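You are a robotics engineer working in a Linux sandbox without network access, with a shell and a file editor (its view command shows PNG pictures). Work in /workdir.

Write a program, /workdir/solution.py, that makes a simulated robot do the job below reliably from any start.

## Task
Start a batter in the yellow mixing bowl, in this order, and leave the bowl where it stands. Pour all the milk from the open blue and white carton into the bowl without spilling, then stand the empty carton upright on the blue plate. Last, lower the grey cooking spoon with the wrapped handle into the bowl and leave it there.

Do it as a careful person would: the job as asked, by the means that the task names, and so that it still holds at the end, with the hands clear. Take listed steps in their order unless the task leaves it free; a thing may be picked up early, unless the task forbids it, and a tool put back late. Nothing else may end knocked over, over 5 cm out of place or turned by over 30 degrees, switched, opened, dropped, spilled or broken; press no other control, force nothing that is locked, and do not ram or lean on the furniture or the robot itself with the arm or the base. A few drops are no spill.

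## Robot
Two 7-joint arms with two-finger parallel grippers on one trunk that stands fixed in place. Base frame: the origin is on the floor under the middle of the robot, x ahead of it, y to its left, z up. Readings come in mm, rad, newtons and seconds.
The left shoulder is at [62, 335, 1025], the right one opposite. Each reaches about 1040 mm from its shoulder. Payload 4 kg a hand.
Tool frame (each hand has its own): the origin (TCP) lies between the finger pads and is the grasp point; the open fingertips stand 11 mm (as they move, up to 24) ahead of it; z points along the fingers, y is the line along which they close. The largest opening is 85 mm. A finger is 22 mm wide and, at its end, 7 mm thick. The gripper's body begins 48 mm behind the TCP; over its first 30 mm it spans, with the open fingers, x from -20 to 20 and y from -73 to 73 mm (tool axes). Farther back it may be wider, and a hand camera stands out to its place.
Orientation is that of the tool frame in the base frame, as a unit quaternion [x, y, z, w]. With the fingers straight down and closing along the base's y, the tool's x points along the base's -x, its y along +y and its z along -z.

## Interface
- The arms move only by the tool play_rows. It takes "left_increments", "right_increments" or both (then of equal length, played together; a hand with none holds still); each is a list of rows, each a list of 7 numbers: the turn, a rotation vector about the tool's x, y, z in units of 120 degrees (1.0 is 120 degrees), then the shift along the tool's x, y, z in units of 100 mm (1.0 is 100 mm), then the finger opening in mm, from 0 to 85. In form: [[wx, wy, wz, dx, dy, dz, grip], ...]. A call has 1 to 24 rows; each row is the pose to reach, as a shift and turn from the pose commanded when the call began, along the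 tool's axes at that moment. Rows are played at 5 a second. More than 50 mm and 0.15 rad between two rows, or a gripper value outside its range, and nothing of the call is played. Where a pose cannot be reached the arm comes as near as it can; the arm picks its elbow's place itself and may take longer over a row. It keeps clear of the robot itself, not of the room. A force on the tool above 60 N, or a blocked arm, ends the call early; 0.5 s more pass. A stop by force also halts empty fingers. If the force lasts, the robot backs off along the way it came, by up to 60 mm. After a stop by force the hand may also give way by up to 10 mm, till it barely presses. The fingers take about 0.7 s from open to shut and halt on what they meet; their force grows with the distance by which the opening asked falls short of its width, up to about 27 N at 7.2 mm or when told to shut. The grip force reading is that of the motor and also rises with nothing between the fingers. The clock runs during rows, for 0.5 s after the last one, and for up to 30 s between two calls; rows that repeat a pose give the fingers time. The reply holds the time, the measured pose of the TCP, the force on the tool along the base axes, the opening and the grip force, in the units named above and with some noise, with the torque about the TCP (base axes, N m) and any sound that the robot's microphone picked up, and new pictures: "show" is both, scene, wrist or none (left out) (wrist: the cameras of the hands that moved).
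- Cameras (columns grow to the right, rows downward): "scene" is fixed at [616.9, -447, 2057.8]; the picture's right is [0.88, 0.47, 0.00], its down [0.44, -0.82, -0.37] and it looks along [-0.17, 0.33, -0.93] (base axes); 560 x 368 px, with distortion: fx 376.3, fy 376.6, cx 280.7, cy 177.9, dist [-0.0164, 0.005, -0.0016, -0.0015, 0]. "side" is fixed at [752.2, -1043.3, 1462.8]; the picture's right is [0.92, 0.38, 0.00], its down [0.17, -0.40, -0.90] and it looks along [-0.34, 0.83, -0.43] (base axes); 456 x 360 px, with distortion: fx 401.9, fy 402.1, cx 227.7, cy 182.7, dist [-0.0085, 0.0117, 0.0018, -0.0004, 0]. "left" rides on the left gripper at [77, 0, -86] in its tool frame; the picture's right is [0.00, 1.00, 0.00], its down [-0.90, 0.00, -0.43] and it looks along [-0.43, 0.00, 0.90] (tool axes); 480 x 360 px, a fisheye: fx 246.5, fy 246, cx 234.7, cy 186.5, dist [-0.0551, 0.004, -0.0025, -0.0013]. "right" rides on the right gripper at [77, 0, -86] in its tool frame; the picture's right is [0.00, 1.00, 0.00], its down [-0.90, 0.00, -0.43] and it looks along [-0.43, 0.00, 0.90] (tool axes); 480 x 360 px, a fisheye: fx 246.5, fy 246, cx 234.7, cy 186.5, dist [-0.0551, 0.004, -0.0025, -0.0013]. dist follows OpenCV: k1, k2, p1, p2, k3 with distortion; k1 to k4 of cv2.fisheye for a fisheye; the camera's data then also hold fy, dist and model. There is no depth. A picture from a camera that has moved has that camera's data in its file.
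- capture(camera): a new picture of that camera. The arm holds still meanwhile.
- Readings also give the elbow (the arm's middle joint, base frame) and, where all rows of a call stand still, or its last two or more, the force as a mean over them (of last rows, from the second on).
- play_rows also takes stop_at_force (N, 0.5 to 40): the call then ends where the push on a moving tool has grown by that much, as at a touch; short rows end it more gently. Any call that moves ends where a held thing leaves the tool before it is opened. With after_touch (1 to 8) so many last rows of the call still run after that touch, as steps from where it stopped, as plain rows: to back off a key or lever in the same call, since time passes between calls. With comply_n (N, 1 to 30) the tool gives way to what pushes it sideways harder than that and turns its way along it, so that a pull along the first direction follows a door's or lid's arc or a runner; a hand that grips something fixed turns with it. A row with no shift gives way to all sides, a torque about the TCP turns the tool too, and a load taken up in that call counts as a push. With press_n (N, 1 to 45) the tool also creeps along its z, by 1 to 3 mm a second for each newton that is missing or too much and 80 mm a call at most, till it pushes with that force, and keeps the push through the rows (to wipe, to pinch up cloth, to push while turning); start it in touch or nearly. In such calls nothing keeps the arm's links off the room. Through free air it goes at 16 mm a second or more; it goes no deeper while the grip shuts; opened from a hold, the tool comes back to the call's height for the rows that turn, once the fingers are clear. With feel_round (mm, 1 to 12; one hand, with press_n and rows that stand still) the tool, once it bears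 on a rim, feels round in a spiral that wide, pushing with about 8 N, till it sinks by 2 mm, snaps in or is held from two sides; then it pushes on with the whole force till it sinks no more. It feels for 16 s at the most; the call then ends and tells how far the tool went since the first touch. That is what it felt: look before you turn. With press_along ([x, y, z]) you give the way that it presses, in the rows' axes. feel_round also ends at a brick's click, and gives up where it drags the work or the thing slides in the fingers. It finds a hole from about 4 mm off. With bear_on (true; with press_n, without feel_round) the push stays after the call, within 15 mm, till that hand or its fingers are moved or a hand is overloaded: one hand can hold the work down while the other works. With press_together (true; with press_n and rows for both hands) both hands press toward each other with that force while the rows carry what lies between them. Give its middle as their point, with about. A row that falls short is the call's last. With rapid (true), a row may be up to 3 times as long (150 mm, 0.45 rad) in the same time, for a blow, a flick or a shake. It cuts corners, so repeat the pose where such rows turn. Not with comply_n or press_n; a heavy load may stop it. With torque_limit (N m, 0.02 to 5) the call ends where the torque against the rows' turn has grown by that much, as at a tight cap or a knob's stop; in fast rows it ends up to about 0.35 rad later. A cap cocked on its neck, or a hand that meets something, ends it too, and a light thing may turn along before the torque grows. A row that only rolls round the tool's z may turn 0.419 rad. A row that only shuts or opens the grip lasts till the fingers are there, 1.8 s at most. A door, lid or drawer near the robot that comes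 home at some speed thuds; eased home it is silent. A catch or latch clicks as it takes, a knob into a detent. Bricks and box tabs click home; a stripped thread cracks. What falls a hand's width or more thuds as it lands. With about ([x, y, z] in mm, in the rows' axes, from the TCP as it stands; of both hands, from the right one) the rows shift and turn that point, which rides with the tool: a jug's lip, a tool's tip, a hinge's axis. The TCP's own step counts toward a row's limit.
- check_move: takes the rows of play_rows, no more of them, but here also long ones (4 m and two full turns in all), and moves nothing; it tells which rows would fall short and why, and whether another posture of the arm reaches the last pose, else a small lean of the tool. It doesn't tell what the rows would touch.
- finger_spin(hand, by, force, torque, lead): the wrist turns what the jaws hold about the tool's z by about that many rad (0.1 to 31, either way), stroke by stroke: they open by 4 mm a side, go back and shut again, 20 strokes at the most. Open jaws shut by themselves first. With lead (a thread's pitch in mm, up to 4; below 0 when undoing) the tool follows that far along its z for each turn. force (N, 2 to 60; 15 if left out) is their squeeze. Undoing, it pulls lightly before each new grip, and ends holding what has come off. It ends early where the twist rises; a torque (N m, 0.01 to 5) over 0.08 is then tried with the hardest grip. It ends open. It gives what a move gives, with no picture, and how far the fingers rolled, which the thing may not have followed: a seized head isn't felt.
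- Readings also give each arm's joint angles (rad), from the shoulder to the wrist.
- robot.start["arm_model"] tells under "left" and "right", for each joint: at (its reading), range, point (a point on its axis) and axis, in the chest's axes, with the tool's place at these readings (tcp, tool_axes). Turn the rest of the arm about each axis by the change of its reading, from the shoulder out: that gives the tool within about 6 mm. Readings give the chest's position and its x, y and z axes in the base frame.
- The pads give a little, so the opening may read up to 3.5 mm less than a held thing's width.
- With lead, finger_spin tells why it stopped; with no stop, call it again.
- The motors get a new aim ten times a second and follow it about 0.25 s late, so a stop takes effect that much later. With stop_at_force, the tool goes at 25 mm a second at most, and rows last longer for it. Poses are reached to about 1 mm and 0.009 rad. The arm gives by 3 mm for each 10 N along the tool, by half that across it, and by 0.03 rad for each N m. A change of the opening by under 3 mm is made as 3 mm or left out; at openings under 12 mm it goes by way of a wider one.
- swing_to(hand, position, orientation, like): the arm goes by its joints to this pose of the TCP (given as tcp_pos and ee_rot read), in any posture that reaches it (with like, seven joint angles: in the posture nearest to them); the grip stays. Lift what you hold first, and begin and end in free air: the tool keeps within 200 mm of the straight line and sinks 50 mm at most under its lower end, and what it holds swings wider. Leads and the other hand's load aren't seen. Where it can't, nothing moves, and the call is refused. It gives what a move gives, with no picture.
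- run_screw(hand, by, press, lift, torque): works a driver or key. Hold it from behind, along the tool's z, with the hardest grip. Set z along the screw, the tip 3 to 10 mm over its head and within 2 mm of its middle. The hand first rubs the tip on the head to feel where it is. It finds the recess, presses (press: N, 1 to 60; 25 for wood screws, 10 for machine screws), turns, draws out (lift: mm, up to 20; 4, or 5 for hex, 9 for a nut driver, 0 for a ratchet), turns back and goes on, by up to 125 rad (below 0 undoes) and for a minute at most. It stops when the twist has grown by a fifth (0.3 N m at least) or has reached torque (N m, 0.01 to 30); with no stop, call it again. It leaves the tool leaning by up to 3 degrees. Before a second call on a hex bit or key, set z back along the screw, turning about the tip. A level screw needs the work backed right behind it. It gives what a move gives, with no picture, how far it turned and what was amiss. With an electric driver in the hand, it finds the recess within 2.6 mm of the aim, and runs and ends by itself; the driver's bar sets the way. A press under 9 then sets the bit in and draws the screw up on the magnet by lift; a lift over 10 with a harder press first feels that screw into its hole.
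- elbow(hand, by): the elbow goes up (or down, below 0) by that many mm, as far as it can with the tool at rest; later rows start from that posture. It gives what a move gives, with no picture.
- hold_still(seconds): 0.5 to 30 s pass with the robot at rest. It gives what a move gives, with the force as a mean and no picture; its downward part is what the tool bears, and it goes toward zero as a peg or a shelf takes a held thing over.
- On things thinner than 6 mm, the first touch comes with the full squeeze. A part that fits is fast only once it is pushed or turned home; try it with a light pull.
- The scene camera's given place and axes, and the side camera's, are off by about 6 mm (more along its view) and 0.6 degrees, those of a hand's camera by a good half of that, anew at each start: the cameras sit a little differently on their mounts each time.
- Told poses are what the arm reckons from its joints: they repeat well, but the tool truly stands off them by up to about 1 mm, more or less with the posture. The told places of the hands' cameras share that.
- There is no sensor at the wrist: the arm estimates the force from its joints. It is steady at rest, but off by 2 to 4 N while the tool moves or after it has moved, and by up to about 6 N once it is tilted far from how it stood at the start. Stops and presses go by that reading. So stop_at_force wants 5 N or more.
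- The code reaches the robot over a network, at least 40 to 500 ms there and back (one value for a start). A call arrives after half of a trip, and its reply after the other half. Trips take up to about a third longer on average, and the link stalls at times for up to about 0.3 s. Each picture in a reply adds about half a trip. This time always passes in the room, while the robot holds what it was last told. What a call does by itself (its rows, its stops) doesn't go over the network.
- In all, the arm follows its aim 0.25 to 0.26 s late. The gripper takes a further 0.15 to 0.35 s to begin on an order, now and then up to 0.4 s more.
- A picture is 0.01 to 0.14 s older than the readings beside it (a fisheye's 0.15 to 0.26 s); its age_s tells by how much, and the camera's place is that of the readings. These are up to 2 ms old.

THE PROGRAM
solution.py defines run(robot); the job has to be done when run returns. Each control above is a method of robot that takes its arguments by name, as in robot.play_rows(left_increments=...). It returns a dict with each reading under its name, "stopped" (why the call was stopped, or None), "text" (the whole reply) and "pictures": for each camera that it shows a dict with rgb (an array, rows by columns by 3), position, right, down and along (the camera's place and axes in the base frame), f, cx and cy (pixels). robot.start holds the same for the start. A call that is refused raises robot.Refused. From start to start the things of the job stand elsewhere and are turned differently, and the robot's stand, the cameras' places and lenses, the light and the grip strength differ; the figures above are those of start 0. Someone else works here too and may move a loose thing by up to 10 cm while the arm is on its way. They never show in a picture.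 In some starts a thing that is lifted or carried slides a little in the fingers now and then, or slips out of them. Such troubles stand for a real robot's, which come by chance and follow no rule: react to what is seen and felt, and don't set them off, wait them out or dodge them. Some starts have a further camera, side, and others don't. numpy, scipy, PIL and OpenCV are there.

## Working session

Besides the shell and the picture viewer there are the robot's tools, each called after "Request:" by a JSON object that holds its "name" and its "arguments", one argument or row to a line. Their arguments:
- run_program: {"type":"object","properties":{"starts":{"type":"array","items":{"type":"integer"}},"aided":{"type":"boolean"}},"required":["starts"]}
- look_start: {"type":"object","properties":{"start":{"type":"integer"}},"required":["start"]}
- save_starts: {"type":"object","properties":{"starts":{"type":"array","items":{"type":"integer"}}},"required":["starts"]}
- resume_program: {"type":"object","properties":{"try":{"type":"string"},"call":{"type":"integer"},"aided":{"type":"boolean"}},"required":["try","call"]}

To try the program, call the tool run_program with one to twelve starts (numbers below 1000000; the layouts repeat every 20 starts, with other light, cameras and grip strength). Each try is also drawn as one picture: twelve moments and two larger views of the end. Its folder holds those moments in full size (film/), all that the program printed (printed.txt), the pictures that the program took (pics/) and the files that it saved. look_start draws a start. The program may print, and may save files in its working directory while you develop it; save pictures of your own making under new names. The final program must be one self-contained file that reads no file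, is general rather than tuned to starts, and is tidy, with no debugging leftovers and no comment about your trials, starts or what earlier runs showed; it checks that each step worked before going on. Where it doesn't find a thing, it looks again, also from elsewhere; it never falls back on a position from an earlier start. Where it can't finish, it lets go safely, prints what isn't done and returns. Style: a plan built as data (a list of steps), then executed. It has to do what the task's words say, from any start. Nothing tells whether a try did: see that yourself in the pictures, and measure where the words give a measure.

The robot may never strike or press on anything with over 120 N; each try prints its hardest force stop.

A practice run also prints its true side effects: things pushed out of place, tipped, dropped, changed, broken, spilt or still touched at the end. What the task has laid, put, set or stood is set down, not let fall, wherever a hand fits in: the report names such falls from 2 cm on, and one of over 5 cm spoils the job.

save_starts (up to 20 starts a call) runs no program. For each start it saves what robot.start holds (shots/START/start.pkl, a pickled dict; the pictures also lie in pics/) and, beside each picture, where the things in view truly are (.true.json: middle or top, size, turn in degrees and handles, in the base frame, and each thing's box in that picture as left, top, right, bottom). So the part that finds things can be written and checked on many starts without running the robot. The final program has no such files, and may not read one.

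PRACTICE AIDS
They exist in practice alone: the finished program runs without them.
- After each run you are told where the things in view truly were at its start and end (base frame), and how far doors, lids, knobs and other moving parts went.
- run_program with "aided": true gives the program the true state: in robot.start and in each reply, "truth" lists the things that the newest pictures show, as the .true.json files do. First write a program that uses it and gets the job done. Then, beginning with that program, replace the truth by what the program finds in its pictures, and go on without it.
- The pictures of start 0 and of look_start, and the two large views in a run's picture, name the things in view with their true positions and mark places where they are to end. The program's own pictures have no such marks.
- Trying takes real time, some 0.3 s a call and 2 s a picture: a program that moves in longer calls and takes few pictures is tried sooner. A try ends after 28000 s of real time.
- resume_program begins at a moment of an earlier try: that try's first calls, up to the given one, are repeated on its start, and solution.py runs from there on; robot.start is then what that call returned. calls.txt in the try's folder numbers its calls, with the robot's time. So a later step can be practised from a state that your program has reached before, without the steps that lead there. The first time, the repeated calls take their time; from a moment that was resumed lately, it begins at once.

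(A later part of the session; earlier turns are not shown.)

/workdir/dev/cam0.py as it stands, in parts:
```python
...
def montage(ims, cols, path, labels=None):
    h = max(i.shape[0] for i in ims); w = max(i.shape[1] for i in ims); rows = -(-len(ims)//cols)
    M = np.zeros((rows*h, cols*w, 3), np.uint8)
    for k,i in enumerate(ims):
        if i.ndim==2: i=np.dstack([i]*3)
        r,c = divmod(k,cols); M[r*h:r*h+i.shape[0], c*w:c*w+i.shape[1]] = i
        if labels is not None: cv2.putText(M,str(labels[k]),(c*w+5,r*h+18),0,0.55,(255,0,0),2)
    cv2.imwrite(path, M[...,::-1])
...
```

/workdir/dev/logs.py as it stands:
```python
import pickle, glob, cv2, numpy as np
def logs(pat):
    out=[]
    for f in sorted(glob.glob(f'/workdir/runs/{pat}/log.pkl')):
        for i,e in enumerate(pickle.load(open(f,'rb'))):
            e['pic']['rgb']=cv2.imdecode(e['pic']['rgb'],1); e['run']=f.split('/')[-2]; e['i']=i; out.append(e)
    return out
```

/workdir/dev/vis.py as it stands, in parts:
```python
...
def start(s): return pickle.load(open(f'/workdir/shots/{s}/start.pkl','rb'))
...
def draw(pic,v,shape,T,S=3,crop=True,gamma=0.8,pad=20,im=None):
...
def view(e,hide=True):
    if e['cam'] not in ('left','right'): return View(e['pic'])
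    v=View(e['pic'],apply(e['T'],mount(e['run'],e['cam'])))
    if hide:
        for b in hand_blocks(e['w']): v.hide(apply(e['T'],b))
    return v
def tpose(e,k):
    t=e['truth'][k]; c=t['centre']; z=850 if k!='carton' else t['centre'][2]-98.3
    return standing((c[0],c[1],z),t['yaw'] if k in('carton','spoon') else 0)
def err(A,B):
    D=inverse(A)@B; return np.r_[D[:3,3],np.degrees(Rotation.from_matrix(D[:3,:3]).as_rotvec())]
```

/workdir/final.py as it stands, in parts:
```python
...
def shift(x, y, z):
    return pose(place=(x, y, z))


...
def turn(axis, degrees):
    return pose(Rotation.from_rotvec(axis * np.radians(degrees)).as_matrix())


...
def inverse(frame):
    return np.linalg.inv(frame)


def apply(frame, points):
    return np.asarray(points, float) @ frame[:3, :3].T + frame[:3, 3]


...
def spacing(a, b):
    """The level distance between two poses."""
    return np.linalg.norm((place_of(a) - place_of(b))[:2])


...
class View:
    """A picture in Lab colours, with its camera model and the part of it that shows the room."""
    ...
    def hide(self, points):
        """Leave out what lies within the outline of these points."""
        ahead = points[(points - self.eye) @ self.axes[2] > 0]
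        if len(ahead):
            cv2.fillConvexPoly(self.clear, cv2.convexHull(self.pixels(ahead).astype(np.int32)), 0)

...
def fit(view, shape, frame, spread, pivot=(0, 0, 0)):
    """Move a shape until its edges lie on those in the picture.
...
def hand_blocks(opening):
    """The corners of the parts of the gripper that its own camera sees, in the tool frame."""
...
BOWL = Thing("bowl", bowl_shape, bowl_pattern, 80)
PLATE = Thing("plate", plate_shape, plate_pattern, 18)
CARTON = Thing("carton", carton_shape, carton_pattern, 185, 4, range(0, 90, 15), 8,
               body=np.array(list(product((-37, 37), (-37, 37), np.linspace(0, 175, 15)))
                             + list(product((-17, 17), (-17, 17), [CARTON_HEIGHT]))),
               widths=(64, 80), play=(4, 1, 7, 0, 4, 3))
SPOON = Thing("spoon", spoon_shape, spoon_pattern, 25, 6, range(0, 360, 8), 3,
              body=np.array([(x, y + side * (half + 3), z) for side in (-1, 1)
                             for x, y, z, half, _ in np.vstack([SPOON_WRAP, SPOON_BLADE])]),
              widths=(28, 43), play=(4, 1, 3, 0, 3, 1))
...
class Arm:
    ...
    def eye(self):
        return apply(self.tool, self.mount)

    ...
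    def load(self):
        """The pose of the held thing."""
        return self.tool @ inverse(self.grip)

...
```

View /workdir/pics/z.png

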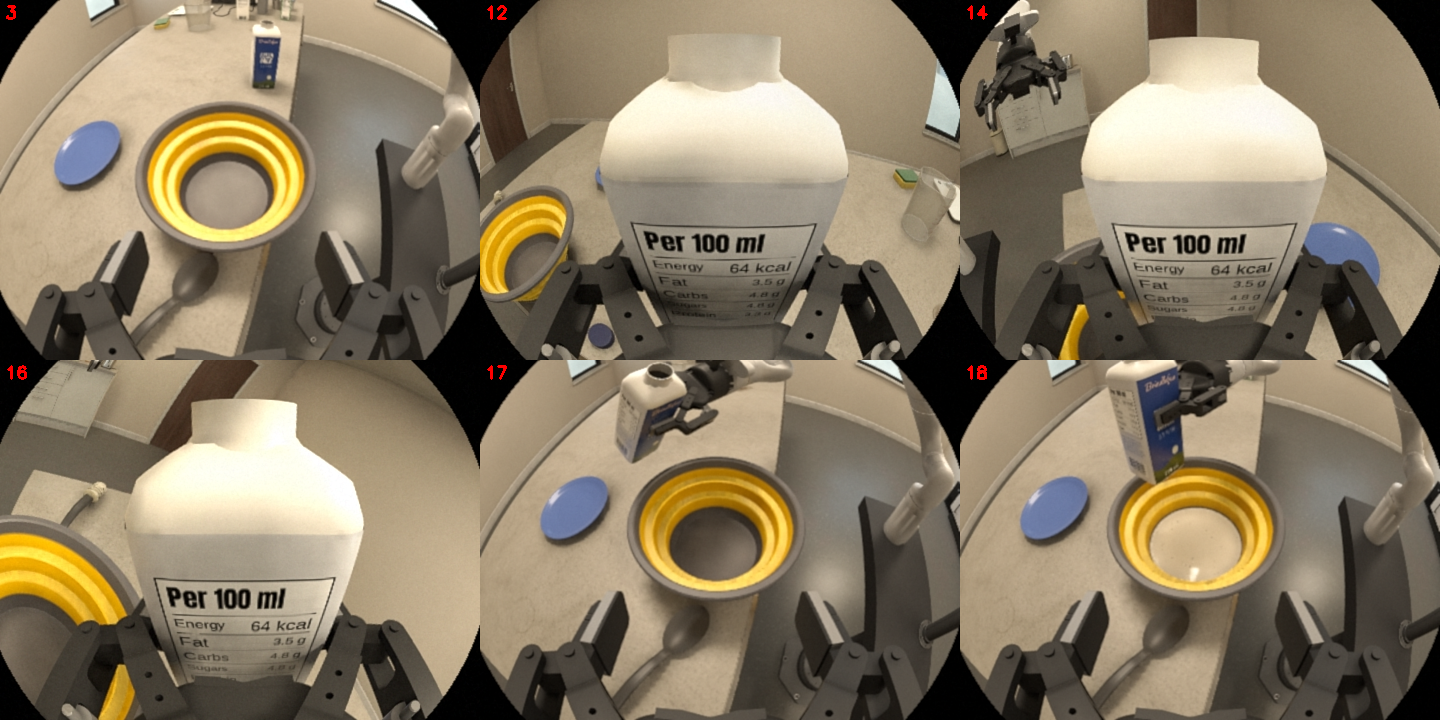

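```bash
cd /workdir/runs; for s in 1 2 3 5 6 7 8 9 10 11 12; do echo "== $s"; grep -h 'floor \|Trying\|Clearing\|TRUTH\|STOP\|heard\|swing' 015_start$s/printed.txt | grep -v 'set_down.*force on the tool' | cut -c1-210 | awk '!seen[substr($0,1,60)]++' | head -12; done
```

```text
== 1
   6.3 survey/swing swing l [ 473  133 1139] w85.1 F[-1.5, 0.5, -1.3]  [-0.901, 0.265, -0.918, 1.834, -0.895, 1.061, 1.765] 
  17.1 survey/swing swing r [ 600 -400 1220] w85.1 F[1.9, 1.2, -1.3]  [-0.234, 0.318, 0.532, 1.374, 2.021, -1.503, -1.525] 
       floor 55.4 level 848.1 scene error [-12.3 -10.8   0. ]
       floor 78.5 level 849.4 scene error [-12.3 -10.8   0. ]
== 2
   6.1 survey/swing swing l [ 498  140 1145] w85.2 F[-1.1, -1.8, -2.3]  [-0.831, 0.319, -0.867, 1.745, -0.843, 1.072, 1.714] 
  17.1 survey/swing swing r [ 600 -400 1220] w85.2 F[-2.1, -1.8, -1.8]  [-0.236, 0.323, 0.538, 1.365, 2.019, -1.515, -1.525] 
       floor 50.5 level 852.4 scene error [15.7  0.4  0. ]
Trying to take the carton: the carton has been moved.
Trying to take the carton: the carton is not where it was.
== 3
   6.0 survey/swing swing l [ 489  209 1138] w85.0 F[1.7, 1.7, -2.1]  [-0.962, 0.337, -0.813, 1.737, -0.815, 1.213, 1.815] 
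  18.8 survey/swing swing r [ 600 -400 1220] w85.0 F[0.6, 1.4, 1.4]  [-0.23, 0.319, 0.543, 1.375, 2.014, -1.508, -1.511] 
       floor 57.6 level 850.2 scene error [ 2.9 20.9  0. ]
       floor 67.2 level 850.0 scene error [ 2.9 20.9  0. ]
Trying to pour the milk into the bowl: no milk shows in the bowl.
       floor 67.1 level 850.3 scene error [ 2.9 20.9  0. ]
Trying to pour the milk into the bowl: the carton is not where it was.
== 5
   6.2 survey/swing swing l [ 480  186 1137] w85.1 F[-0.4, -0.7, 2.8]  [-0.918, 0.29, -0.791, 1.784, -0.866, 1.189, 1.829] 
  22.7 survey/swing swing r [ 600 -400 1220] w85.1 F[1.7, -1.2, 0.3]  [-0.274, 0.312, 0.476, 1.374, 2.033, -1.489, -1.529] 
       floor 52.9 level 851.6 scene error [-7.4 -3.5  0. ]
Trying to take the carton: the carton slid in the fingers.
       floor 73.8 level 850.4 scene error [-7.4 -3.5  0. ]
      TRUTH moved bowl [538.0, -13.0, 906.0] 91.0 -> [537.0, -16.0, 906.0] 91.0 0
== 6
   6.3 survey/swing swing l [ 444  170 1136] w85.0 F[1.6, 1.4, 1.1]  [1.7, -0.564, 1.487, 1.946, -0.463, 0.871, 1.447] 
  20.2 survey/swing swing r [ 600 -400 1220] w85.0 F[-2.9, 1.7, -0.5]  [-0.241, 0.319, 0.525, 1.37, 2.023, -1.504, -1.524] 
       floor 56.1 level 848.3 scene error [  7.5 -16.7   0. ]
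       floor 68.1 level 849.9 scene error [  7.5 -16.7   0. ]
      TRUTH moved spoon [490.0, 51.0, 940.0] -90.0 -> [491.0, 54.0, 936.0] -90.0 21
== 7
   6.5 survey/swing swing l [ 477  226 1145] w85.1 F[-0.1, -1.2, 0.6]  [1.751, -0.679, 1.55, 1.784, -0.295, 0.995, 1.368] 
  17.8 survey/swing swing r [ 600 -400 1220] w85.1 F[-1.0, -0.6, 2.6]  [-0.23, 0.321, 0.545, 1.372, 2.016, -1.511, -1.518] 
       floor 61.1 level 848.9 scene error [ -7.7 -17.4   0. ]
      TRUTH moved carton [574.0, -421.0, 948.0] -12.0 -> [740.0, -930.0, 951.0] 102.0 0
      TRUTH moved carton [740.0, -930.0, 951.0] 102.0 -> [574.0, -421.0, 948.0] -12.0 0
       floor 79.4 level 850.1 scene error [ -7.7 -17.4   0. ]
      TRUTH moved spoon [539.0, 101.0, 940.0] -90.0 -> [537.0, 102.0, 935.0] -92.0 28
== 8
   6.7 survey/swing swing l [ 483  245 1138] w85.3 F[-0.7, 1.0, 0.0]  [1.759, -0.759, 1.532, 1.759, -0.197, 1.009, 1.316] 
  23.2 survey/swing swing r [ 600 -400 1220] w85.3 F[-1.5, -2.4, -2.2]  [-0.265, 0.318, 0.496, 1.372, 2.028, -1.499, -1.524] 
       floor 54.0 level 851.3 scene error [-4.7  3.2  0. ]
  88.7 pour_milk play_ r [ 680  -43 1060] w72.5 F[0.7, -4.0, -3.1] STOP stopped in row 22 (right hand): the arm was blocked (upper a  
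Trying to pour the milk into the bowl: the right arm stopped: stopped in row 22 (right hand): the arm was blocked (upper arm on something outside); the commanded pose is now the measured one.
 201.8 pour_milk play_ r [ 676  -32 1061] w73.1 F[0.4, -5.5, -3.0] STOP stopped in row 17 (right hand): the arm was blocked (upper a  
 217.7 make_safe/withdraw play_ r [ 682  -39 1058] w73.1 F[0.4, -4.3, -3.3] STOP stopped in row 2 (right hand): the arm was blocked (upper ar  
 317.4 pour_milk play_ r [ 678  -36 1061] w72.8 F[0.4, -5.4, -1.2] STOP stopped in row 17 (right hand): the arm was blocked (upper a  
 331.7 make_safe/withdraw play_ r [ 679  -37 1059] w72.8 F[-1.3, -4.9, -1.0] STOP stopped in row 2 (right hand): the arm was blocked (upper ar  
 334.9 make_safe/withdraw play_ r [ 680  -40 1062] w72.8 F[-0.3, -4.3, -1.2] STOP stopped in row 2 (right hand): the arm was blocked (upper ar  
 337.2 make_safe/withdraw play_ r [ 676  -42 1054] w72.8 F[-0.4, -5.2, -3.2] STOP stopped in row 2 (right hand): the arm was blocked (upper ar  
 431.6 pour_milk play_ r [ 682  -40 1067] w73.1 F[1.3, -3.2, -2.2] STOP stopped in row 18 (right hand): the arm was blocked (upper a  
== 9
   6.2 survey/swing swing l [ 483  153 1145] w85.1 F[0.3, -2.1, 0.3]  [-0.894, 0.284, -0.864, 1.787, -0.878, 1.115, 1.77] 
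  20.2 survey/swing swing r [ 600 -400 1220] w85.1 F[2.5, -1.1, 1.3]  [-0.232, 0.318, 0.539, 1.374, 2.018, -1.506, -1.524] 
       floor 49.8 level 849.8 scene error [-0.9 13.2  0. ]
       floor 66.9 level 850.0 scene error [-0.9 13.2  0. ]
      TRUTH moved spoon [538.0, -2.0, 940.0] -90.0 -> [537.0, 0.0, 935.0] -91.0 27
== 10
   5.8 survey/swing swing l [ 475  186 1140] w85.1 F[-1.2, -0.2, -1.0]  [-0.922, 0.269, -0.777, 1.792, -0.878, 1.211, 1.836] 
  21.8 survey/swing swing r [ 600 -399 1220] w85.1 F[0.5, 1.0, 1.3]  [-0.25, 0.316, 0.513, 1.374, 2.026, -1.501, -1.525] 
       floor 58.7 level 850.8 scene error [-10.7  -6.    0. ]
       floor 86.1 level 850.0 scene error [-10.7  -6.    0. ]
      TRUTH moved bowl [538.0, -11.0, 906.0] 90.0 -> [537.0, -15.0, 906.0] 89.0 0
== 11
   6.6 survey/swing swing l [ 462  191 1141] w85.1 F[-2.7, 0.5, 0.7]  [1.737, -0.588, 1.55, 1.874, -0.426, 0.927, 1.447] 
  26.2 survey/swing swing r [ 600 -400 1220] w85.1 F[-1.6, -1.6, 0.2]  [-0.271, 0.316, 0.485, 1.372, 2.032, -1.494, -1.524] 
       floor 60.7 level 850.7 scene error [-19.6   4.3   0. ]
       floor 83.4 level 850.3 scene error [-19.6   4.3   0. ]
Trying to lower the spoon into the bowl: the left arm finds no way there.
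== 12
   6.0 survey/swing swing l [ 514  224 1141] w85.1 F[-1.4, -2.5, -0.7]  [-0.955, 0.417, -0.843, 1.646, -0.747, 1.21, 1.758] 
  16.4 survey/swing swing r [ 600 -400 1220] w85.1 F[-0.6, -0.1, -1.1]  [-0.243, 0.314, 0.525, 1.379, 2.019, -1.499, -1.518] 
       floor 43.5 level 851.1 scene error [-23.4 -13.7   0. ]
       floor 58.0 level 850.0 scene error [-23.4 -13.7   0. ]
      TRUTH moved spoon [588.0, 100.0, 941.0] -90.0 -> [587.0, 102.0, 935.0] -92.0 28
```

```bash
cd /workdir/runs; sed -n 10,30p 015_start2/printed.txt | cut -c1-170; echo; sed -n 18,45p 015_start5/printed.txt | cut -c1-170; echo; sed -n 10,20p 015_start8/printed.txt | cut -c1-170;  grep -n 'play_ r' 015_start8/printed.txt | sed -n 1,18p | cut -c1-120; for s in 1 3 6 7 9 10 11 12; do echo $s $(grep -o ' r \[.*\] w[0-9.]*' 015_start$s/printed.txt | grep -o 'w[0-9.]*' | uniq | head -12) / $(grep -o ' l \[.*\] w[0-9.]*' 015_start$s/printed.txt | grep -o 'w[0-9.]*' | uniq | head -8); done
```

```text
      no reach take_carton/grasp/choose/reaches right hand would fall short: row 2, 3, 4, 5, 6, 7 (row 2: joint 4, 7 at its end (1 is at t
  20.6 take_carton/grasp play_ r [ 536 -604 1172] w85.2 F[-2.9, 0.7, -2.2]   
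       #4 take_carton/grasp/glance right fit carton q0.98 [ 589.8 -504.   950.7] yaw 59 lean 0.0 ERR [-0.2  0.   2.7] true yaw -120.0 tilt 0
  22.6 take_carton/grasp play_ r [ 532 -603 1072] w85.2 F[-1.9, -0.7, -1.7]   
       #5 take_carton/grasp/glance right fit carton q0.72 [ 588.5 -506.4  950.7] yaw 61 lean 0.0 ERR [-1.5 -2.4  2.7] true yaw -120.0 tilt 0
  28.3 take_carton/grasp play_ r [ 531 -607  957] w85.2 F[-1.9, -2.3, -1.3]   
       #6 take_carton/grasp/glance right fit carton q0.59 [ 588.7 -506.1  950.7] yaw 61 lean 0.0 ERR [-1.3 -2.1  2.7] true yaw -120.0 tilt 0
       #6 take_carton/grasp/glance right search carton q0.35 [ 515.1 -469.5  950.7] yaw 20 lean 0.0 ERR [-74.9  34.5   2.7] true yaw -120.0 tilt 0
  31.7 take_carton/grasp play_ r [ 559 -558  958] w85.2 F[-2.8, -2.5, -1.9]   
       #7 take_carton/grasp/glance right fit carton q0.64 [ 589.3 -504.8  950.7] yaw 62 lean 0.0 ERR [-0.7 -0.8  2.7] true yaw -120.0 tilt 0
       #7 take_carton/grasp/glance right search carton q0.70 [ 568.2 -643.5  950.7] yaw -0 lean 0.0 ERR [ -21.8 -139.5    2.7] true yaw -120.0 tilt 0
Trying to take the carton: the carton has been moved.
  33.9 make_safe/withdraw play_ r [ 531 -607  957] w85.2 F[-2.3, -2.1, -3.0]   
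  35.8 make_safe/withdraw play_ r [ 531 -602 1071] w85.2 F[-2.3, -1.8, -2.5]   
  37.7 make_safe/withdraw play_ r [ 537 -604 1172] w85.2 F[-1.9, -1.4, -3.7]   
  40.4 take_carton/grasp play_ r [ 452 -643 1172] w85.2 F[0.5, -3.8, -1.2]   
       #8 take_carton/grasp/glance right fit carton q0.01 [ 568.4 -642.7  950.7] yaw -5 lean 0.0 ERR [ -21.6 -138.7    2.7] true yaw -120.0 tilt 0
       #8 take_carton/grasp/glance right search carton q0.84 [ 588.5 -505.2  950.7] yaw 60 lean 0.0 ERR [-1.5 -1.2  2.7] true yaw -120.0 tilt 0
Trying to take the carton: the carton has been moved.
      no reach take_carton/grasp/choose/reaches right hand would fall short: row 2, 3, 4, 5 (row 2: joint 4 at its end (1 is at the should
  43.9 take_carton/grasp play_ r [ 531 -604 1173] w85.2 F[-2.4, -1.1, -1.2]   

       #5 take_carton/grasp/glance right fit carton q0.86 [ 577.1 -422.6  949.9] yaw 80 lean 0.0 ERR [-0.9  1.4  1.9] true yaw -100.0 tilt 0
  32.9 take_carton/grasp play_ r [ 544 -533  956] w85.1 F[3.1, -1.8, 0.0]   
       #6 take_carton/grasp/glance right fit carton q0.98 [ 577.7 -424.4  949.9] yaw 79 lean 0.0 ERR [-0.3 -0.4  1.9] true yaw -100.0 tilt 0
  36.0 take_carton/grasp play_ r [ 559 -482  957] w85.1 F[4.0, -2.6, 1.0]   
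       #7 take_carton/grasp/glance right fit carton q0.72 [ 578.8 -423.7  949.9] yaw 78 lean 0.0 ERR [0.8 0.3 1.9] true yaw -100.0 tilt 0
  38.6 take_carton/grasp play_ r [ 574 -438  957] w85.1 F[2.3, -2.0, 0.4]   
       #8 take_carton/grasp/glance right fit carton q0.75 [ 578.7 -424.3  948.6] yaw 81 lean 0.0 ERR [ 0.7 -0.3  0.6] true yaw -100.0 tilt 0
  40.0 take_carton/grasp play_ r [ 579 -424  955] w85.1 F[2.9, -3.3, 1.5]   
  41.7 take_carton/grasp/set_fingers play_ r [ 579 -425  956] w71.8 F[5.3, -4.1, 0.2]   
       #9 take_carton/grasp/check_grip right fit carton q0.79 [ 578.1 -422.2  948.5] yaw 80 lean 0.4 ERR [ 1.1  0.8 -0.5] true yaw -101.0 tilt 1
  43.5 take_carton/lift play_ r [ 578 -425  971] w73.7 F[3.8, -3.3, -0.2]   
       #10 take_carton/lift/check_grip right fit carton q0.80 [ 577.9 -427.7  949.5] yaw 75 lean 3.5 ERR [ 1.9  4.3 -0.5] true yaw -107.0 tilt 3
Trying to take the carton: the carton slid in the fingers.
  44.6 make_safe/set_down play_ r [ 578 -423  971] w72.6 F[3.3, -3.7, 1.2]   
  46.0 make_safe/set_down play_ r [ 579 -422  971] w72.6 F[4.1, -2.5, -0.6] STOP stopped in row 4 (right hand): the force on the tool changed  
  47.2 make_safe/set_down/let_go/set_fingers play_ r [ 578 -421  971] w79.0 F[4.0, -2.5, 1.5]   
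  48.2 make_safe/set_down/let_go/set_fingers play_ r [ 578 -421  971] w85.1 F[4.0, -2.5, 1.5]   
  50.4 make_safe/set_down/let_go play_ r [ 562 -504  979] w85.1 F[3.4, -1.1, 0.6]   
  52.2 make_safe/withdraw play_ r [ 561 -505 1100] w85.1 F[3.1, -2.3, 0.9]   
      no reach take_carton/grasp/choose/reaches right hand would fall short: row 2, 3, 4, 5, 6, 7 (row 2: joint 4 at its end (1 is at the 
  54.7 take_carton/grasp play_ r [ 558 -535 1168] w85.1 F[1.4, -0.8, 1.6]   
       #11 take_carton/grasp/glance right fit carton q0.97 [ 574.1 -425.5  948.6] yaw 77 lean 0.0 ERR [-0.9  1.5  0.6] true yaw -102.0 tilt 0
  56.3 take_carton/grasp play_ r [ 548 -538 1072] w85.1 F[2.7, -2.1, 1.1]   
       #12 take_carton/grasp/glance right fit carton q0.93 [ 574.  -425.5  948.6] yaw 78 lean 0.0 ERR [-1.   1.5  0.6] true yaw -102.0 tilt 0
  61.8 take_carton/grasp play_ r [ 550 -539  954] w85.1 F[2.4, -2.6, 0.4]   
       #13 take_carton/grasp/glance right fit carton q0.93 [ 575.  -427.   948.6] yaw 78 lean 0.0 ERR [-0.  -0.   0.6] true yaw -102.0 tilt 0
  64.7 take_carton/grasp play_ r [ 563 -486  956] w85.1 F[1.7, -2.3, 0.6]   
       #14 take_carton/grasp/glance right fit carton q0.97 [ 575.2 -427.3  948.6] yaw 78 lean 0.0 ERR [ 0.2 -0.3  0.6] true yaw -102.0 tilt 0

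  27.9 take_carton/grasp play_ r [ 638 -345 1172] w85.3 F[-2.9, -1.9, -1.9]   
       #4 take_carton/grasp/glance right fit carton q0.93 [ 752.8 -360.5  949.6] yaw -9 lean 0.0 ERR [-0.2 -1.5  1.6] true yaw -98.0 tilt 0
  31.1 take_carton/grasp play_ r [ 639 -344 1071] w85.3 F[-2.3, -3.9, -2.8]   
       #5 take_carton/grasp/glance right fit carton q0.63 [ 751.  -360.8  949.6] yaw -7 lean 0.0 ERR [-2.  -1.8  1.6] true yaw -98.0 tilt 0
       #5 take_carton/grasp/glance right search carton q0.47 [ 751.2 -360.4  949.6] yaw -8 lean 0.0 ERR [-1.8 -1.4  1.6] true yaw -98.0 tilt 0
  37.0 take_carton/grasp play_ r [ 637 -347  957] w85.3 F[-1.5, -3.7, -2.9]   
       #6 take_carton/grasp/glance right fit carton q0.74 [ 760.7 -361.2  949.6] yaw -8 lean 0.0 ERR [ 7.7 -2.2  1.6] true yaw -98.0 tilt 0
  40.6 take_carton/grasp play_ r [ 701 -352  956] w85.3 F[-2.4, -4.5, -4.2]   
       #7 take_carton/grasp/glance right fit carton q0.61 [ 755.5 -361.6  949.6] yaw -10 lean 0.0 ERR [ 2.5 -2.6  1.6] true yaw -98.0 tilt 0
       #7 take_carton/grasp/glance right search carton q0.56 [ 755.3 -360.4  949.6] yaw 84 lean 0.0 ERR [ 2.3 -1.4  1.6] true yaw -98.0 tilt 0
  43.5 take_carton/grasp play_ r [ 741 -359  957] w85.3 F[-2.8, -3.4, -3.0]   
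10:  27.9 take_carton/grasp play_ r [ 638 -345 1172] w85.3 F[-2.9, -1.9, -1.9]   
12:  31.1 take_carton/grasp play_ r [ 639 -344 1071] w85.3 F[-2.3, -3.9, -2.8]   
15:  37.0 take_carton/grasp play_ r [ 637 -347  957] w85.3 F[-1.5, -3.7, -2.9]   
17:  40.6 take_carton/grasp play_ r [ 701 -352  956] w85.3 F[-2.4, -4.5, -4.2]   
20:  43.5 take_carton/grasp play_ r [ 741 -359  957] w85.3 F[-2.8, -3.4, -3.0]   
22:  45.0 take_carton/grasp play_ r [ 752 -361  953] w85.3 F[-2.9, -3.7, -3.6]   
23:  47.2 take_carton/grasp/set_fingers play_ r [ 751 -361  954] w72.5 F[-1.1, -5.2, -3.0]   
25:  49.0 take_carton/lift play_ r [ 752 -361  969] w72.5 F[-1.8, -3.7, -7.8]   
27:  51.1 take_carton/lift play_ r [ 753 -361 1014] w72.5 F[-2.4, -4.1, -7.1]   
29:  53.5 take_carton/lift play_ r [ 751 -361 1109] w72.5 F[-2.4, -4.7, -8.1]   
33:  60.0 pour_milk/bring play_ r [ 613   -1 1108] w72.5 F[0.7, -3.1, -5.8]   
36:  63.3 pour_milk/bring play_ r [ 658  -22 1092] w72.5 F[0.1, -4.9, -5.5]   
39:  65.6 pour_milk play_ r [ 673  -27 1053] w72.8 F[-0.3, -4.4, -6.2]   
40:  71.1 pour_milk play_ r [ 672  -28 1061] w72.8 F[-0.2, -6.2, -5.6]   
41:  73.0 pour_milk play_ r [ 664  -23 1064] w72.5 F[0.6, -4.8, -2.8]   
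42:  76.1 pour_milk play_ r [ 622   -3 1077] w72.5 F[0.2, -5.3, -2.6]   
43:  78.3 pour_milk play_ r [ 560   25 1103] w72.5 F[1.0, -6.6, -2.4]   
46:  88.7 pour_milk play_ r [ 680  -43 1060] w72.5 F[0.7, -4.0, -3.1] STOP stopped in row 22 (right hand): the arm was b
1 w85.1 w73.6 w73.9 w73.6 w80.1 w84.8 / w85.1 w65.2 w36.1 w35.6 w41.2 w65.2 w85.1
3 w85.0 w73.5 w73.1 w73.5 w80.1 w85.0 w73.5 w80.1 w85.0 w84.7 w85.0 w84.7 / w85.0
6 w85.0 w74.1 w73.7 w80.0 w84.6 / w85.0 w65.1 w35.5 w41.3 w65.1 w85.0
7 w85.1 w74.0 w73.6 w79.9 w85.1 / w85.1 w65.2 w36.0 w42.5 w65.2 w85.1
9 w85.1 w73.0 w79.7 w85.1 / w85.1 w65.3 w35.8 w41.6 w65.6 w85.1
10 w85.1 w72.0 w72.3 w71.0 w77.1 w83.2 / w85.1 w65.3 w35.5 w41.3 w65.3 w85.1
11 w85.1 w73.9 w73.6 w73.9 w80.0 w85.1 / w85.1 w65.3 w36.0 w42.4 w65.3 w85.1 w65.3 w36.0
12 w85.1 w73.6 w73.9 w73.6 w73.9 w80.5 w85.1 / w85.1 w65.3 w35.6 w41.2 w65.3 w85.1
```

View /workdir/runs/015_start8/film.png

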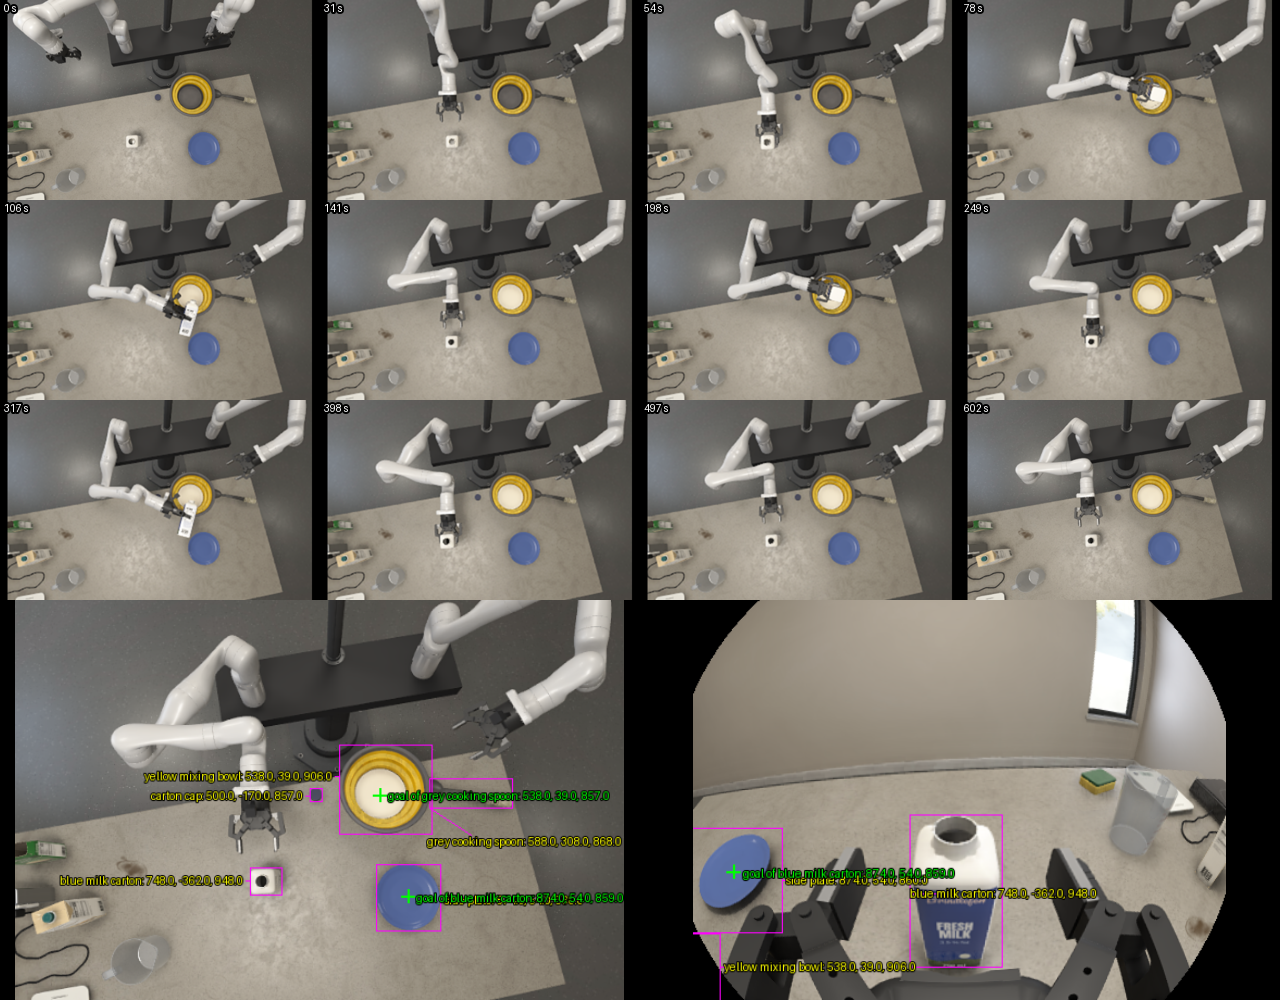

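```bash
cd /workdir/dev; cat kin1.py; echo ------; cat kin2.py | head -60; echo -----; cat kin3.py | head -50; python - <<'E'
import pickle
s=pickle.load(open('/workdir/shots/0/start.pkl','rb'))
import pprint; pprint.pprint(s['arm_model'],width=200,compact=True)
E
```

```text
from lib0 import *
np.set_printoptions(precision=2,suppress=True,linewidth=200)
st=pickle.load(open('../shots/0/start.pkl','rb'))
c=Chain(st,'right')
T,P,A=c.fk(np.zeros(7)); print(T,P,A)
c2=Chain(st,'left')
T,P,A=c2.fk(np.zeros(7)); print(T,P,A)
q0=np.array([0,0.5,0,1.8,0,-0.8,0.])
print(c.fk(q0)[0])
for q7 in [-1.57,1.57]:
    q0[6]=q7; print(c.fk(q0)[0])
------
from lib0 import *
np.set_printoptions(precision=2,suppress=True,linewidth=200)
st=pickle.load(open('../shots/0/start.pkl','rb'))
c=Chain(st,'right')
def solve(T):
    W=T[:3,3]-309.5*T[:3,2]; a=np.arctan2(W[1]+330,W[0]-60)
    out=[]
    for q5,q6,q7 in [(0,-1,0),(-1,-1.5,1),(1,-1.5,-1),(1.5,1.5,-1.5),(-1.5,1.5,1.5),(2.5,1.5,-2.5),(-2.5,1.5,2.5)]:
        q,ok=c.ik(T,[a,0.8,0,2,q5,q6,q7],it=100)
        if ok: out.append(q)
    return out
for p in [(488,-61,1100),(588,39,1100),(446,-312,950),(830,-247,950),(530,-500,950),(954,-80,970),(734,-440,970)]:
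  for az in [0,20,40,60,80,100,120]:
    o=solve(pose(tool_axes(az,0),p))
    print(p,az,*[f'{q} el {c.fk(q)[1][3].round()}' for q in o[:1]], len(o))
-----
from lib0 import *
np.set_printoptions(precision=2,suppress=True,linewidth=200)
st=pickle.load(open('../shots/0/start.pkl','rb'))
c=Chain(st,'right')
def solve(T):
    W=T[:3,3]-309.5*T[:3,2]; a=np.arctan2(W[1]+330,W[0]-60)
    for q5,q6,q7 in [(0,-1,0),(-1,-1.5,1),(1.5,-1.5,-0.5)]:
        q,ok=c.ik(T,[a,0.8,0,2,q5,q6,q7],it=40,margin=0.1)
        if ok: return q
for p in [(446,-312,950),(446,-550,950),(530,-420,950),(530,-600,950),(650,-300,950),(650,-550,950),(830,-247,950),(900,-500,950),(954,-80,970),(1050,-400,970),(900,150,970)]:
  for pitch in [0,10,20,30]:
    print(p,pitch,[az for az in range(-60,150,10) if solve(pose(tool_axes(az,pitch),p)) is not None])
{'left': {'at': [0.39218, 0.22201, -0.36931, 1.01386, 0.08482, 1.91881, 2.41711],
          'axis': [[0.0, 0.0, -1.0], [0.3822, 0.9241, 0.0], [0.2035, -0.0842, 0.9754], [0.6818, 0.7272, -0.0795], [0.7041, -0.6228, 0.3413], [0.6625, 0.7491, 0.0001], [0.0003, -0.0001, -1.0]],
          'point': [[60.0, 330.0, -128.4], [62.1, 335.0, 0.0], [107.3, 323.1, 205.2], [145.8, 300.8, 410.9], [288.2, 166.4, 482.6], [362.6, 100.3, 518.7], [362.6, 100.1, 351.3]],
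          'range': [[-3.05433, 3.05433], [-2.19911, 2.19911], [-3.05433, 3.05433], [0.03491, 2.53073], [-3.05433, 3.05433], [-2.04204, 2.04204], [-3.05433, 3.05433]],
          'slides': [False, False, False, False, False, False, False],
          'tcp': [362.6, 100.1, 209.2],
          'tool_axes': [[-1.0, -0.0002, -0.0003], [-0.0002, 1.0, -0.0001], [0.0003, -0.0001, -1.0]]},
 'right': {'at': [-0.55222, 0.09687, 0.45099, 1.23185, -0.04433, 1.82282, -2.15042],
           'axis': [[0.0, 0.0, 1.0], [0.5246, 0.8514, 0.0], [-0.0824, 0.0508, -0.9953], [0.8415, 0.5386, -0.0422], [-0.531, 0.8101, -0.2487], [0.8362, 0.5484, 0.0007], [-0.0002, -0.001, 1.0]],
           'point': [[60.0, -330.0, -128.4], [57.2, -334.6, 0.0], [71.2, -350.7, 209.4], [93.9, -357.9, 418.5], [209.9, -523.3, 470.1], [266.3, -609.1, 496.4], [266.5, -608.8, 329.0]],
           'range': [[-3.05433, 3.05433], [-2.19911, 2.19911], [-3.05433, 3.05433], [0.03491, 2.53073], [-3.05433, 3.05433], [-2.04204, 2.04204], [-3.05433, 3.05433]],
           'slides': [False, False, False, False, False, False, False],
           'tcp': [266.5, -608.7, 186.9],
           'tool_axes': [[-1.0, -0.0007, -0.0002], [-0.0007, 1.0, 0.001], [0.0002, 0.001, -1.0]]}}
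```

```bash
cd /workdir/dev; cat > t19.py <<'E'
from vis import *
ims=[];lab=[]
for run,i in [('015_start2',5),('015_start2',6),('015_start2',7),('015_start3',35),('015_start8',5),('015_start8',6),('015_start8',7),('014_start0',6)]:
    e=logs(run)[i]; v=view(e); F=e['fits'][0][1]
    im=draw(e['pic'],v,carton_shape,F,S=2,pad=40); h=470; im=cv2.resize(im,None,fx=h/im.shape[0],fy=h/im.shape[0]); im=im[:,max(0,im.shape[1]//2-175):][:,:350]
    ims.append(np.pad(im,((0,0),(0,350-im.shape[1]),(0,0)))); lab.append(f"{run[-2:]} {i} q{e['fits'][0][2]:.2f}")
montage(ims,4,'/workdir/pics/z.png',lab)
E
python t19.py
```

```text
(no output)
```

View /workdir/pics/z.png

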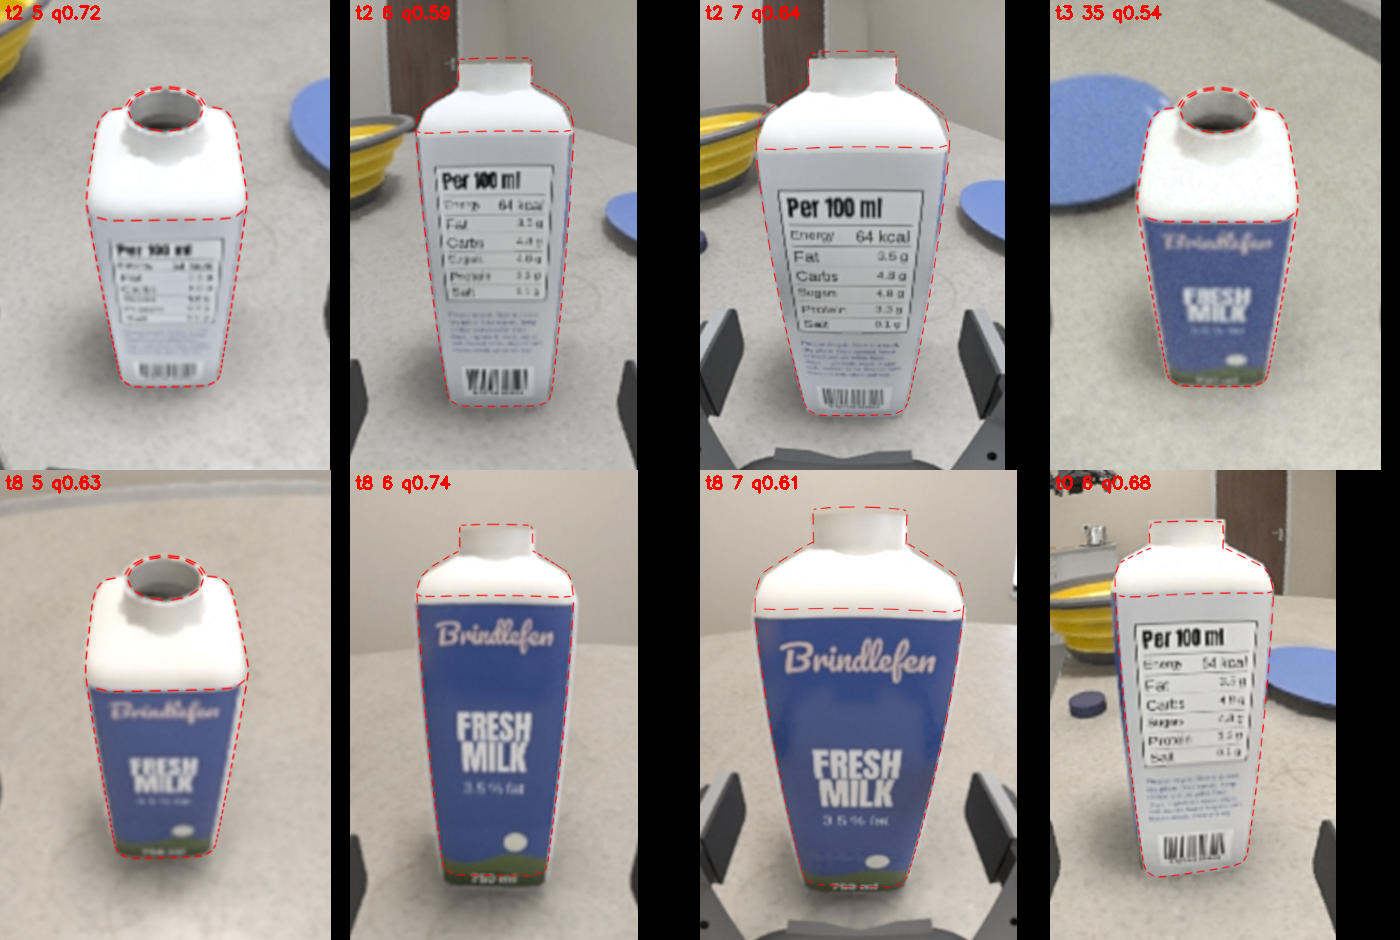

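```bash
cd /workdir/dev; cat > t20.py <<'E'
from vis import *
import sys
rng=np.random.default_rng(1)
TH={'carton':CARTON,'spoon':SPOON,'bowl':BOWL,'plate':PLATE}
from collections import defaultdict
good=defaultdict(list); bad=defaultdict(list)
def vw(e):
    if e['cam']=='scene': v=View(e['pic'])
    else:
        v=View(e['pic'],apply(e['T'],e['mount']))
        for b in hand_blocks(e['w']): v.hide(apply(e['T'],b))
    for h,T in zip(('left','right'),e['tools']):
        pass
    return v
for run in ['014*','015_start[1256789]','015_start1[012]']:
  for e in logs(run):
    if not e.get('fits') or e['cam']=='scene' or not e['tag'].endswith('grasp'): continue
    name=e['fits'][0][0]
    if name not in e['truth']: continue
    T=tpose(e,name); th=TH[name]; v=vw(e); d=np.linalg.norm(apply(inverse(T),v.eye)[:2]); hz=v.eye[2]-850
    key=(name,int(round(hz/40)*40), int(round(np.linalg.norm((e['T'][:3,3]-T[:3,3])[:2])/45)*45) if name=='carton' else 0)
    if len(good[key])>=14: continue
    G=T@shift(*rng.normal(0,[2.5,2.5,1.5]))@turn(Z,rng.normal(0,2))
    F,q=fit(v,th.shape,G,(6,6,2*(name=='carton' and hz<260),0,0,th.twist/2)); good[key].append(np.r_[q,err(T,F)[[0,1,2,5]]])
    for k in range(2):
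        a=rng.uniform(0,6.3); r=rng.uniform(20,100)
        F,q=fit(v,th.shape,T@shift(r*np.cos(a),r*np.sin(a),0)@turn(Z,rng.normal(0,8)),(6,6,2*(name=='carton' and hz<260),0,0,th.twist/2))
        if spacing(F,T)>10: bad[key].append((round(q,2),round(spacing(F,T))))
for k in sorted(good):
    g=np.array(good[k]); print(k,len(g),'q min %.2f med %.2f'%(g[:,0].min(),np.median(g[:,0])),'maxerr',abs(g[:,1:]).max(0),'mean',g[:,1:].mean(0),'bad',sorted(bad[k])[::-1][:4])
E
time python t20.py
```

```text
('carton', 200, 0) 14 q min 0.74 med 0.79 maxerr [1.9 0.7 0.8 1.5] mean [ 0.7 -0.   0.1  0.2] bad [(0.62, 91), (0.52, 27), (0.5, 91), (0.5, 86)]
('carton', 200, 45) 14 q min 0.89 med 0.93 maxerr [1.8 2.8 1.1 2.5] mean [ 0.4  0.8 -0.   0.8] bad [(0.59, 12), (0.55, 16), (0.52, 80), (0.5, 80)]
('carton', 200, 90) 1 q min 0.92 med 0.92 maxerr [0.4 0.3 1.5 0.4] mean [-0.4  0.3  1.5 -0.4] bad [(0.35, 77), (0.26, 27)]
('carton', 200, 135) 14 q min 0.87 med 0.90 maxerr [2.5 6.8 1.5 4.5] mean [ 0.8  1.6 -0.2 -0.6] bad [(0.48, 34), (0.4, 62), (0.36, 37), (0.33, 43)]
('carton', 200, 450) 1 q min 0.00 med 0.00 maxerr [5.  3.2 0.9 1.2] mean [-5.  -3.2 -0.9 -1.2] bad [(0.0, 92), (0.0, 78)]
('carton', 320, 90) 4 q min 0.82 med 0.90 maxerr [4.1 1.1 1.1 1.6] mean [-1.4 -0.4 -0.5  0.9] bad [(0.48, 27), (0.34, 79), (0.29, 48), (0.23, 86)]
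('carton', 320, 135) 14 q min 0.66 med 0.87 maxerr [3.  1.8 1.8 1.5] mean [ 0.3  0.2 -0.4  0. ] bad [(0.34, 92), (0.3, 56), (0.3, 19), (0.29, 84)]
('carton', 440, 90) 6 q min 0.90 med 0.96 maxerr [3.9 3.7 2.4 1.2] mean [-1.4 -0.5 -0.1 -0.4] bad [(0.35, 79), (0.34, 83), (0.25, 28), (0.18, 65)]
('carton', 440, 135) 13 q min 0.85 med 0.95 maxerr [3.2 3.3 4.6 1.4] mean [ 0.1  0.3 -1.2 -0.6] bad [(0.34, 68), (0.3, 29), (0.29, 80), (0.28, 81)]
('carton', 440, 180) 1 q min 0.85 med 0.85 maxerr [1.3 0.7 1.6 1.4] mean [-1.3  0.7 -1.6  1.4] bad [(0.25, 68), (0.23, 58)]
('spoon', 160, 0) 13 q min 0.79 med 0.85 maxerr [1.5 1.3 3.4 0.7] mean [ 0.6  0.4 -0.2  0.1] bad [(0.29, 84), (0.29, 49), (0.24, 38), (0.22, 76)]
('spoon', 200, 0) 13 q min 0.84 med 0.94 maxerr [1.9 2.1 1.8 0.6] mean [ 0.5  0.6 -0.   0. ] bad [(0.84, 13), (0.29, 32), (0.26, 16), (0.22, 81)]
('spoon', 320, 0) 13 q min 0.83 med 0.86 maxerr [4.  1.7 2.4 0.5] mean [ 1.5  0.8  0.4 -0.2] bad [(0.55, 20), (0.37, 47), (0.35, 25), (0.27, 25)]
real	0m15.257s
user	0m15.016s
sys	0m0.514s
```

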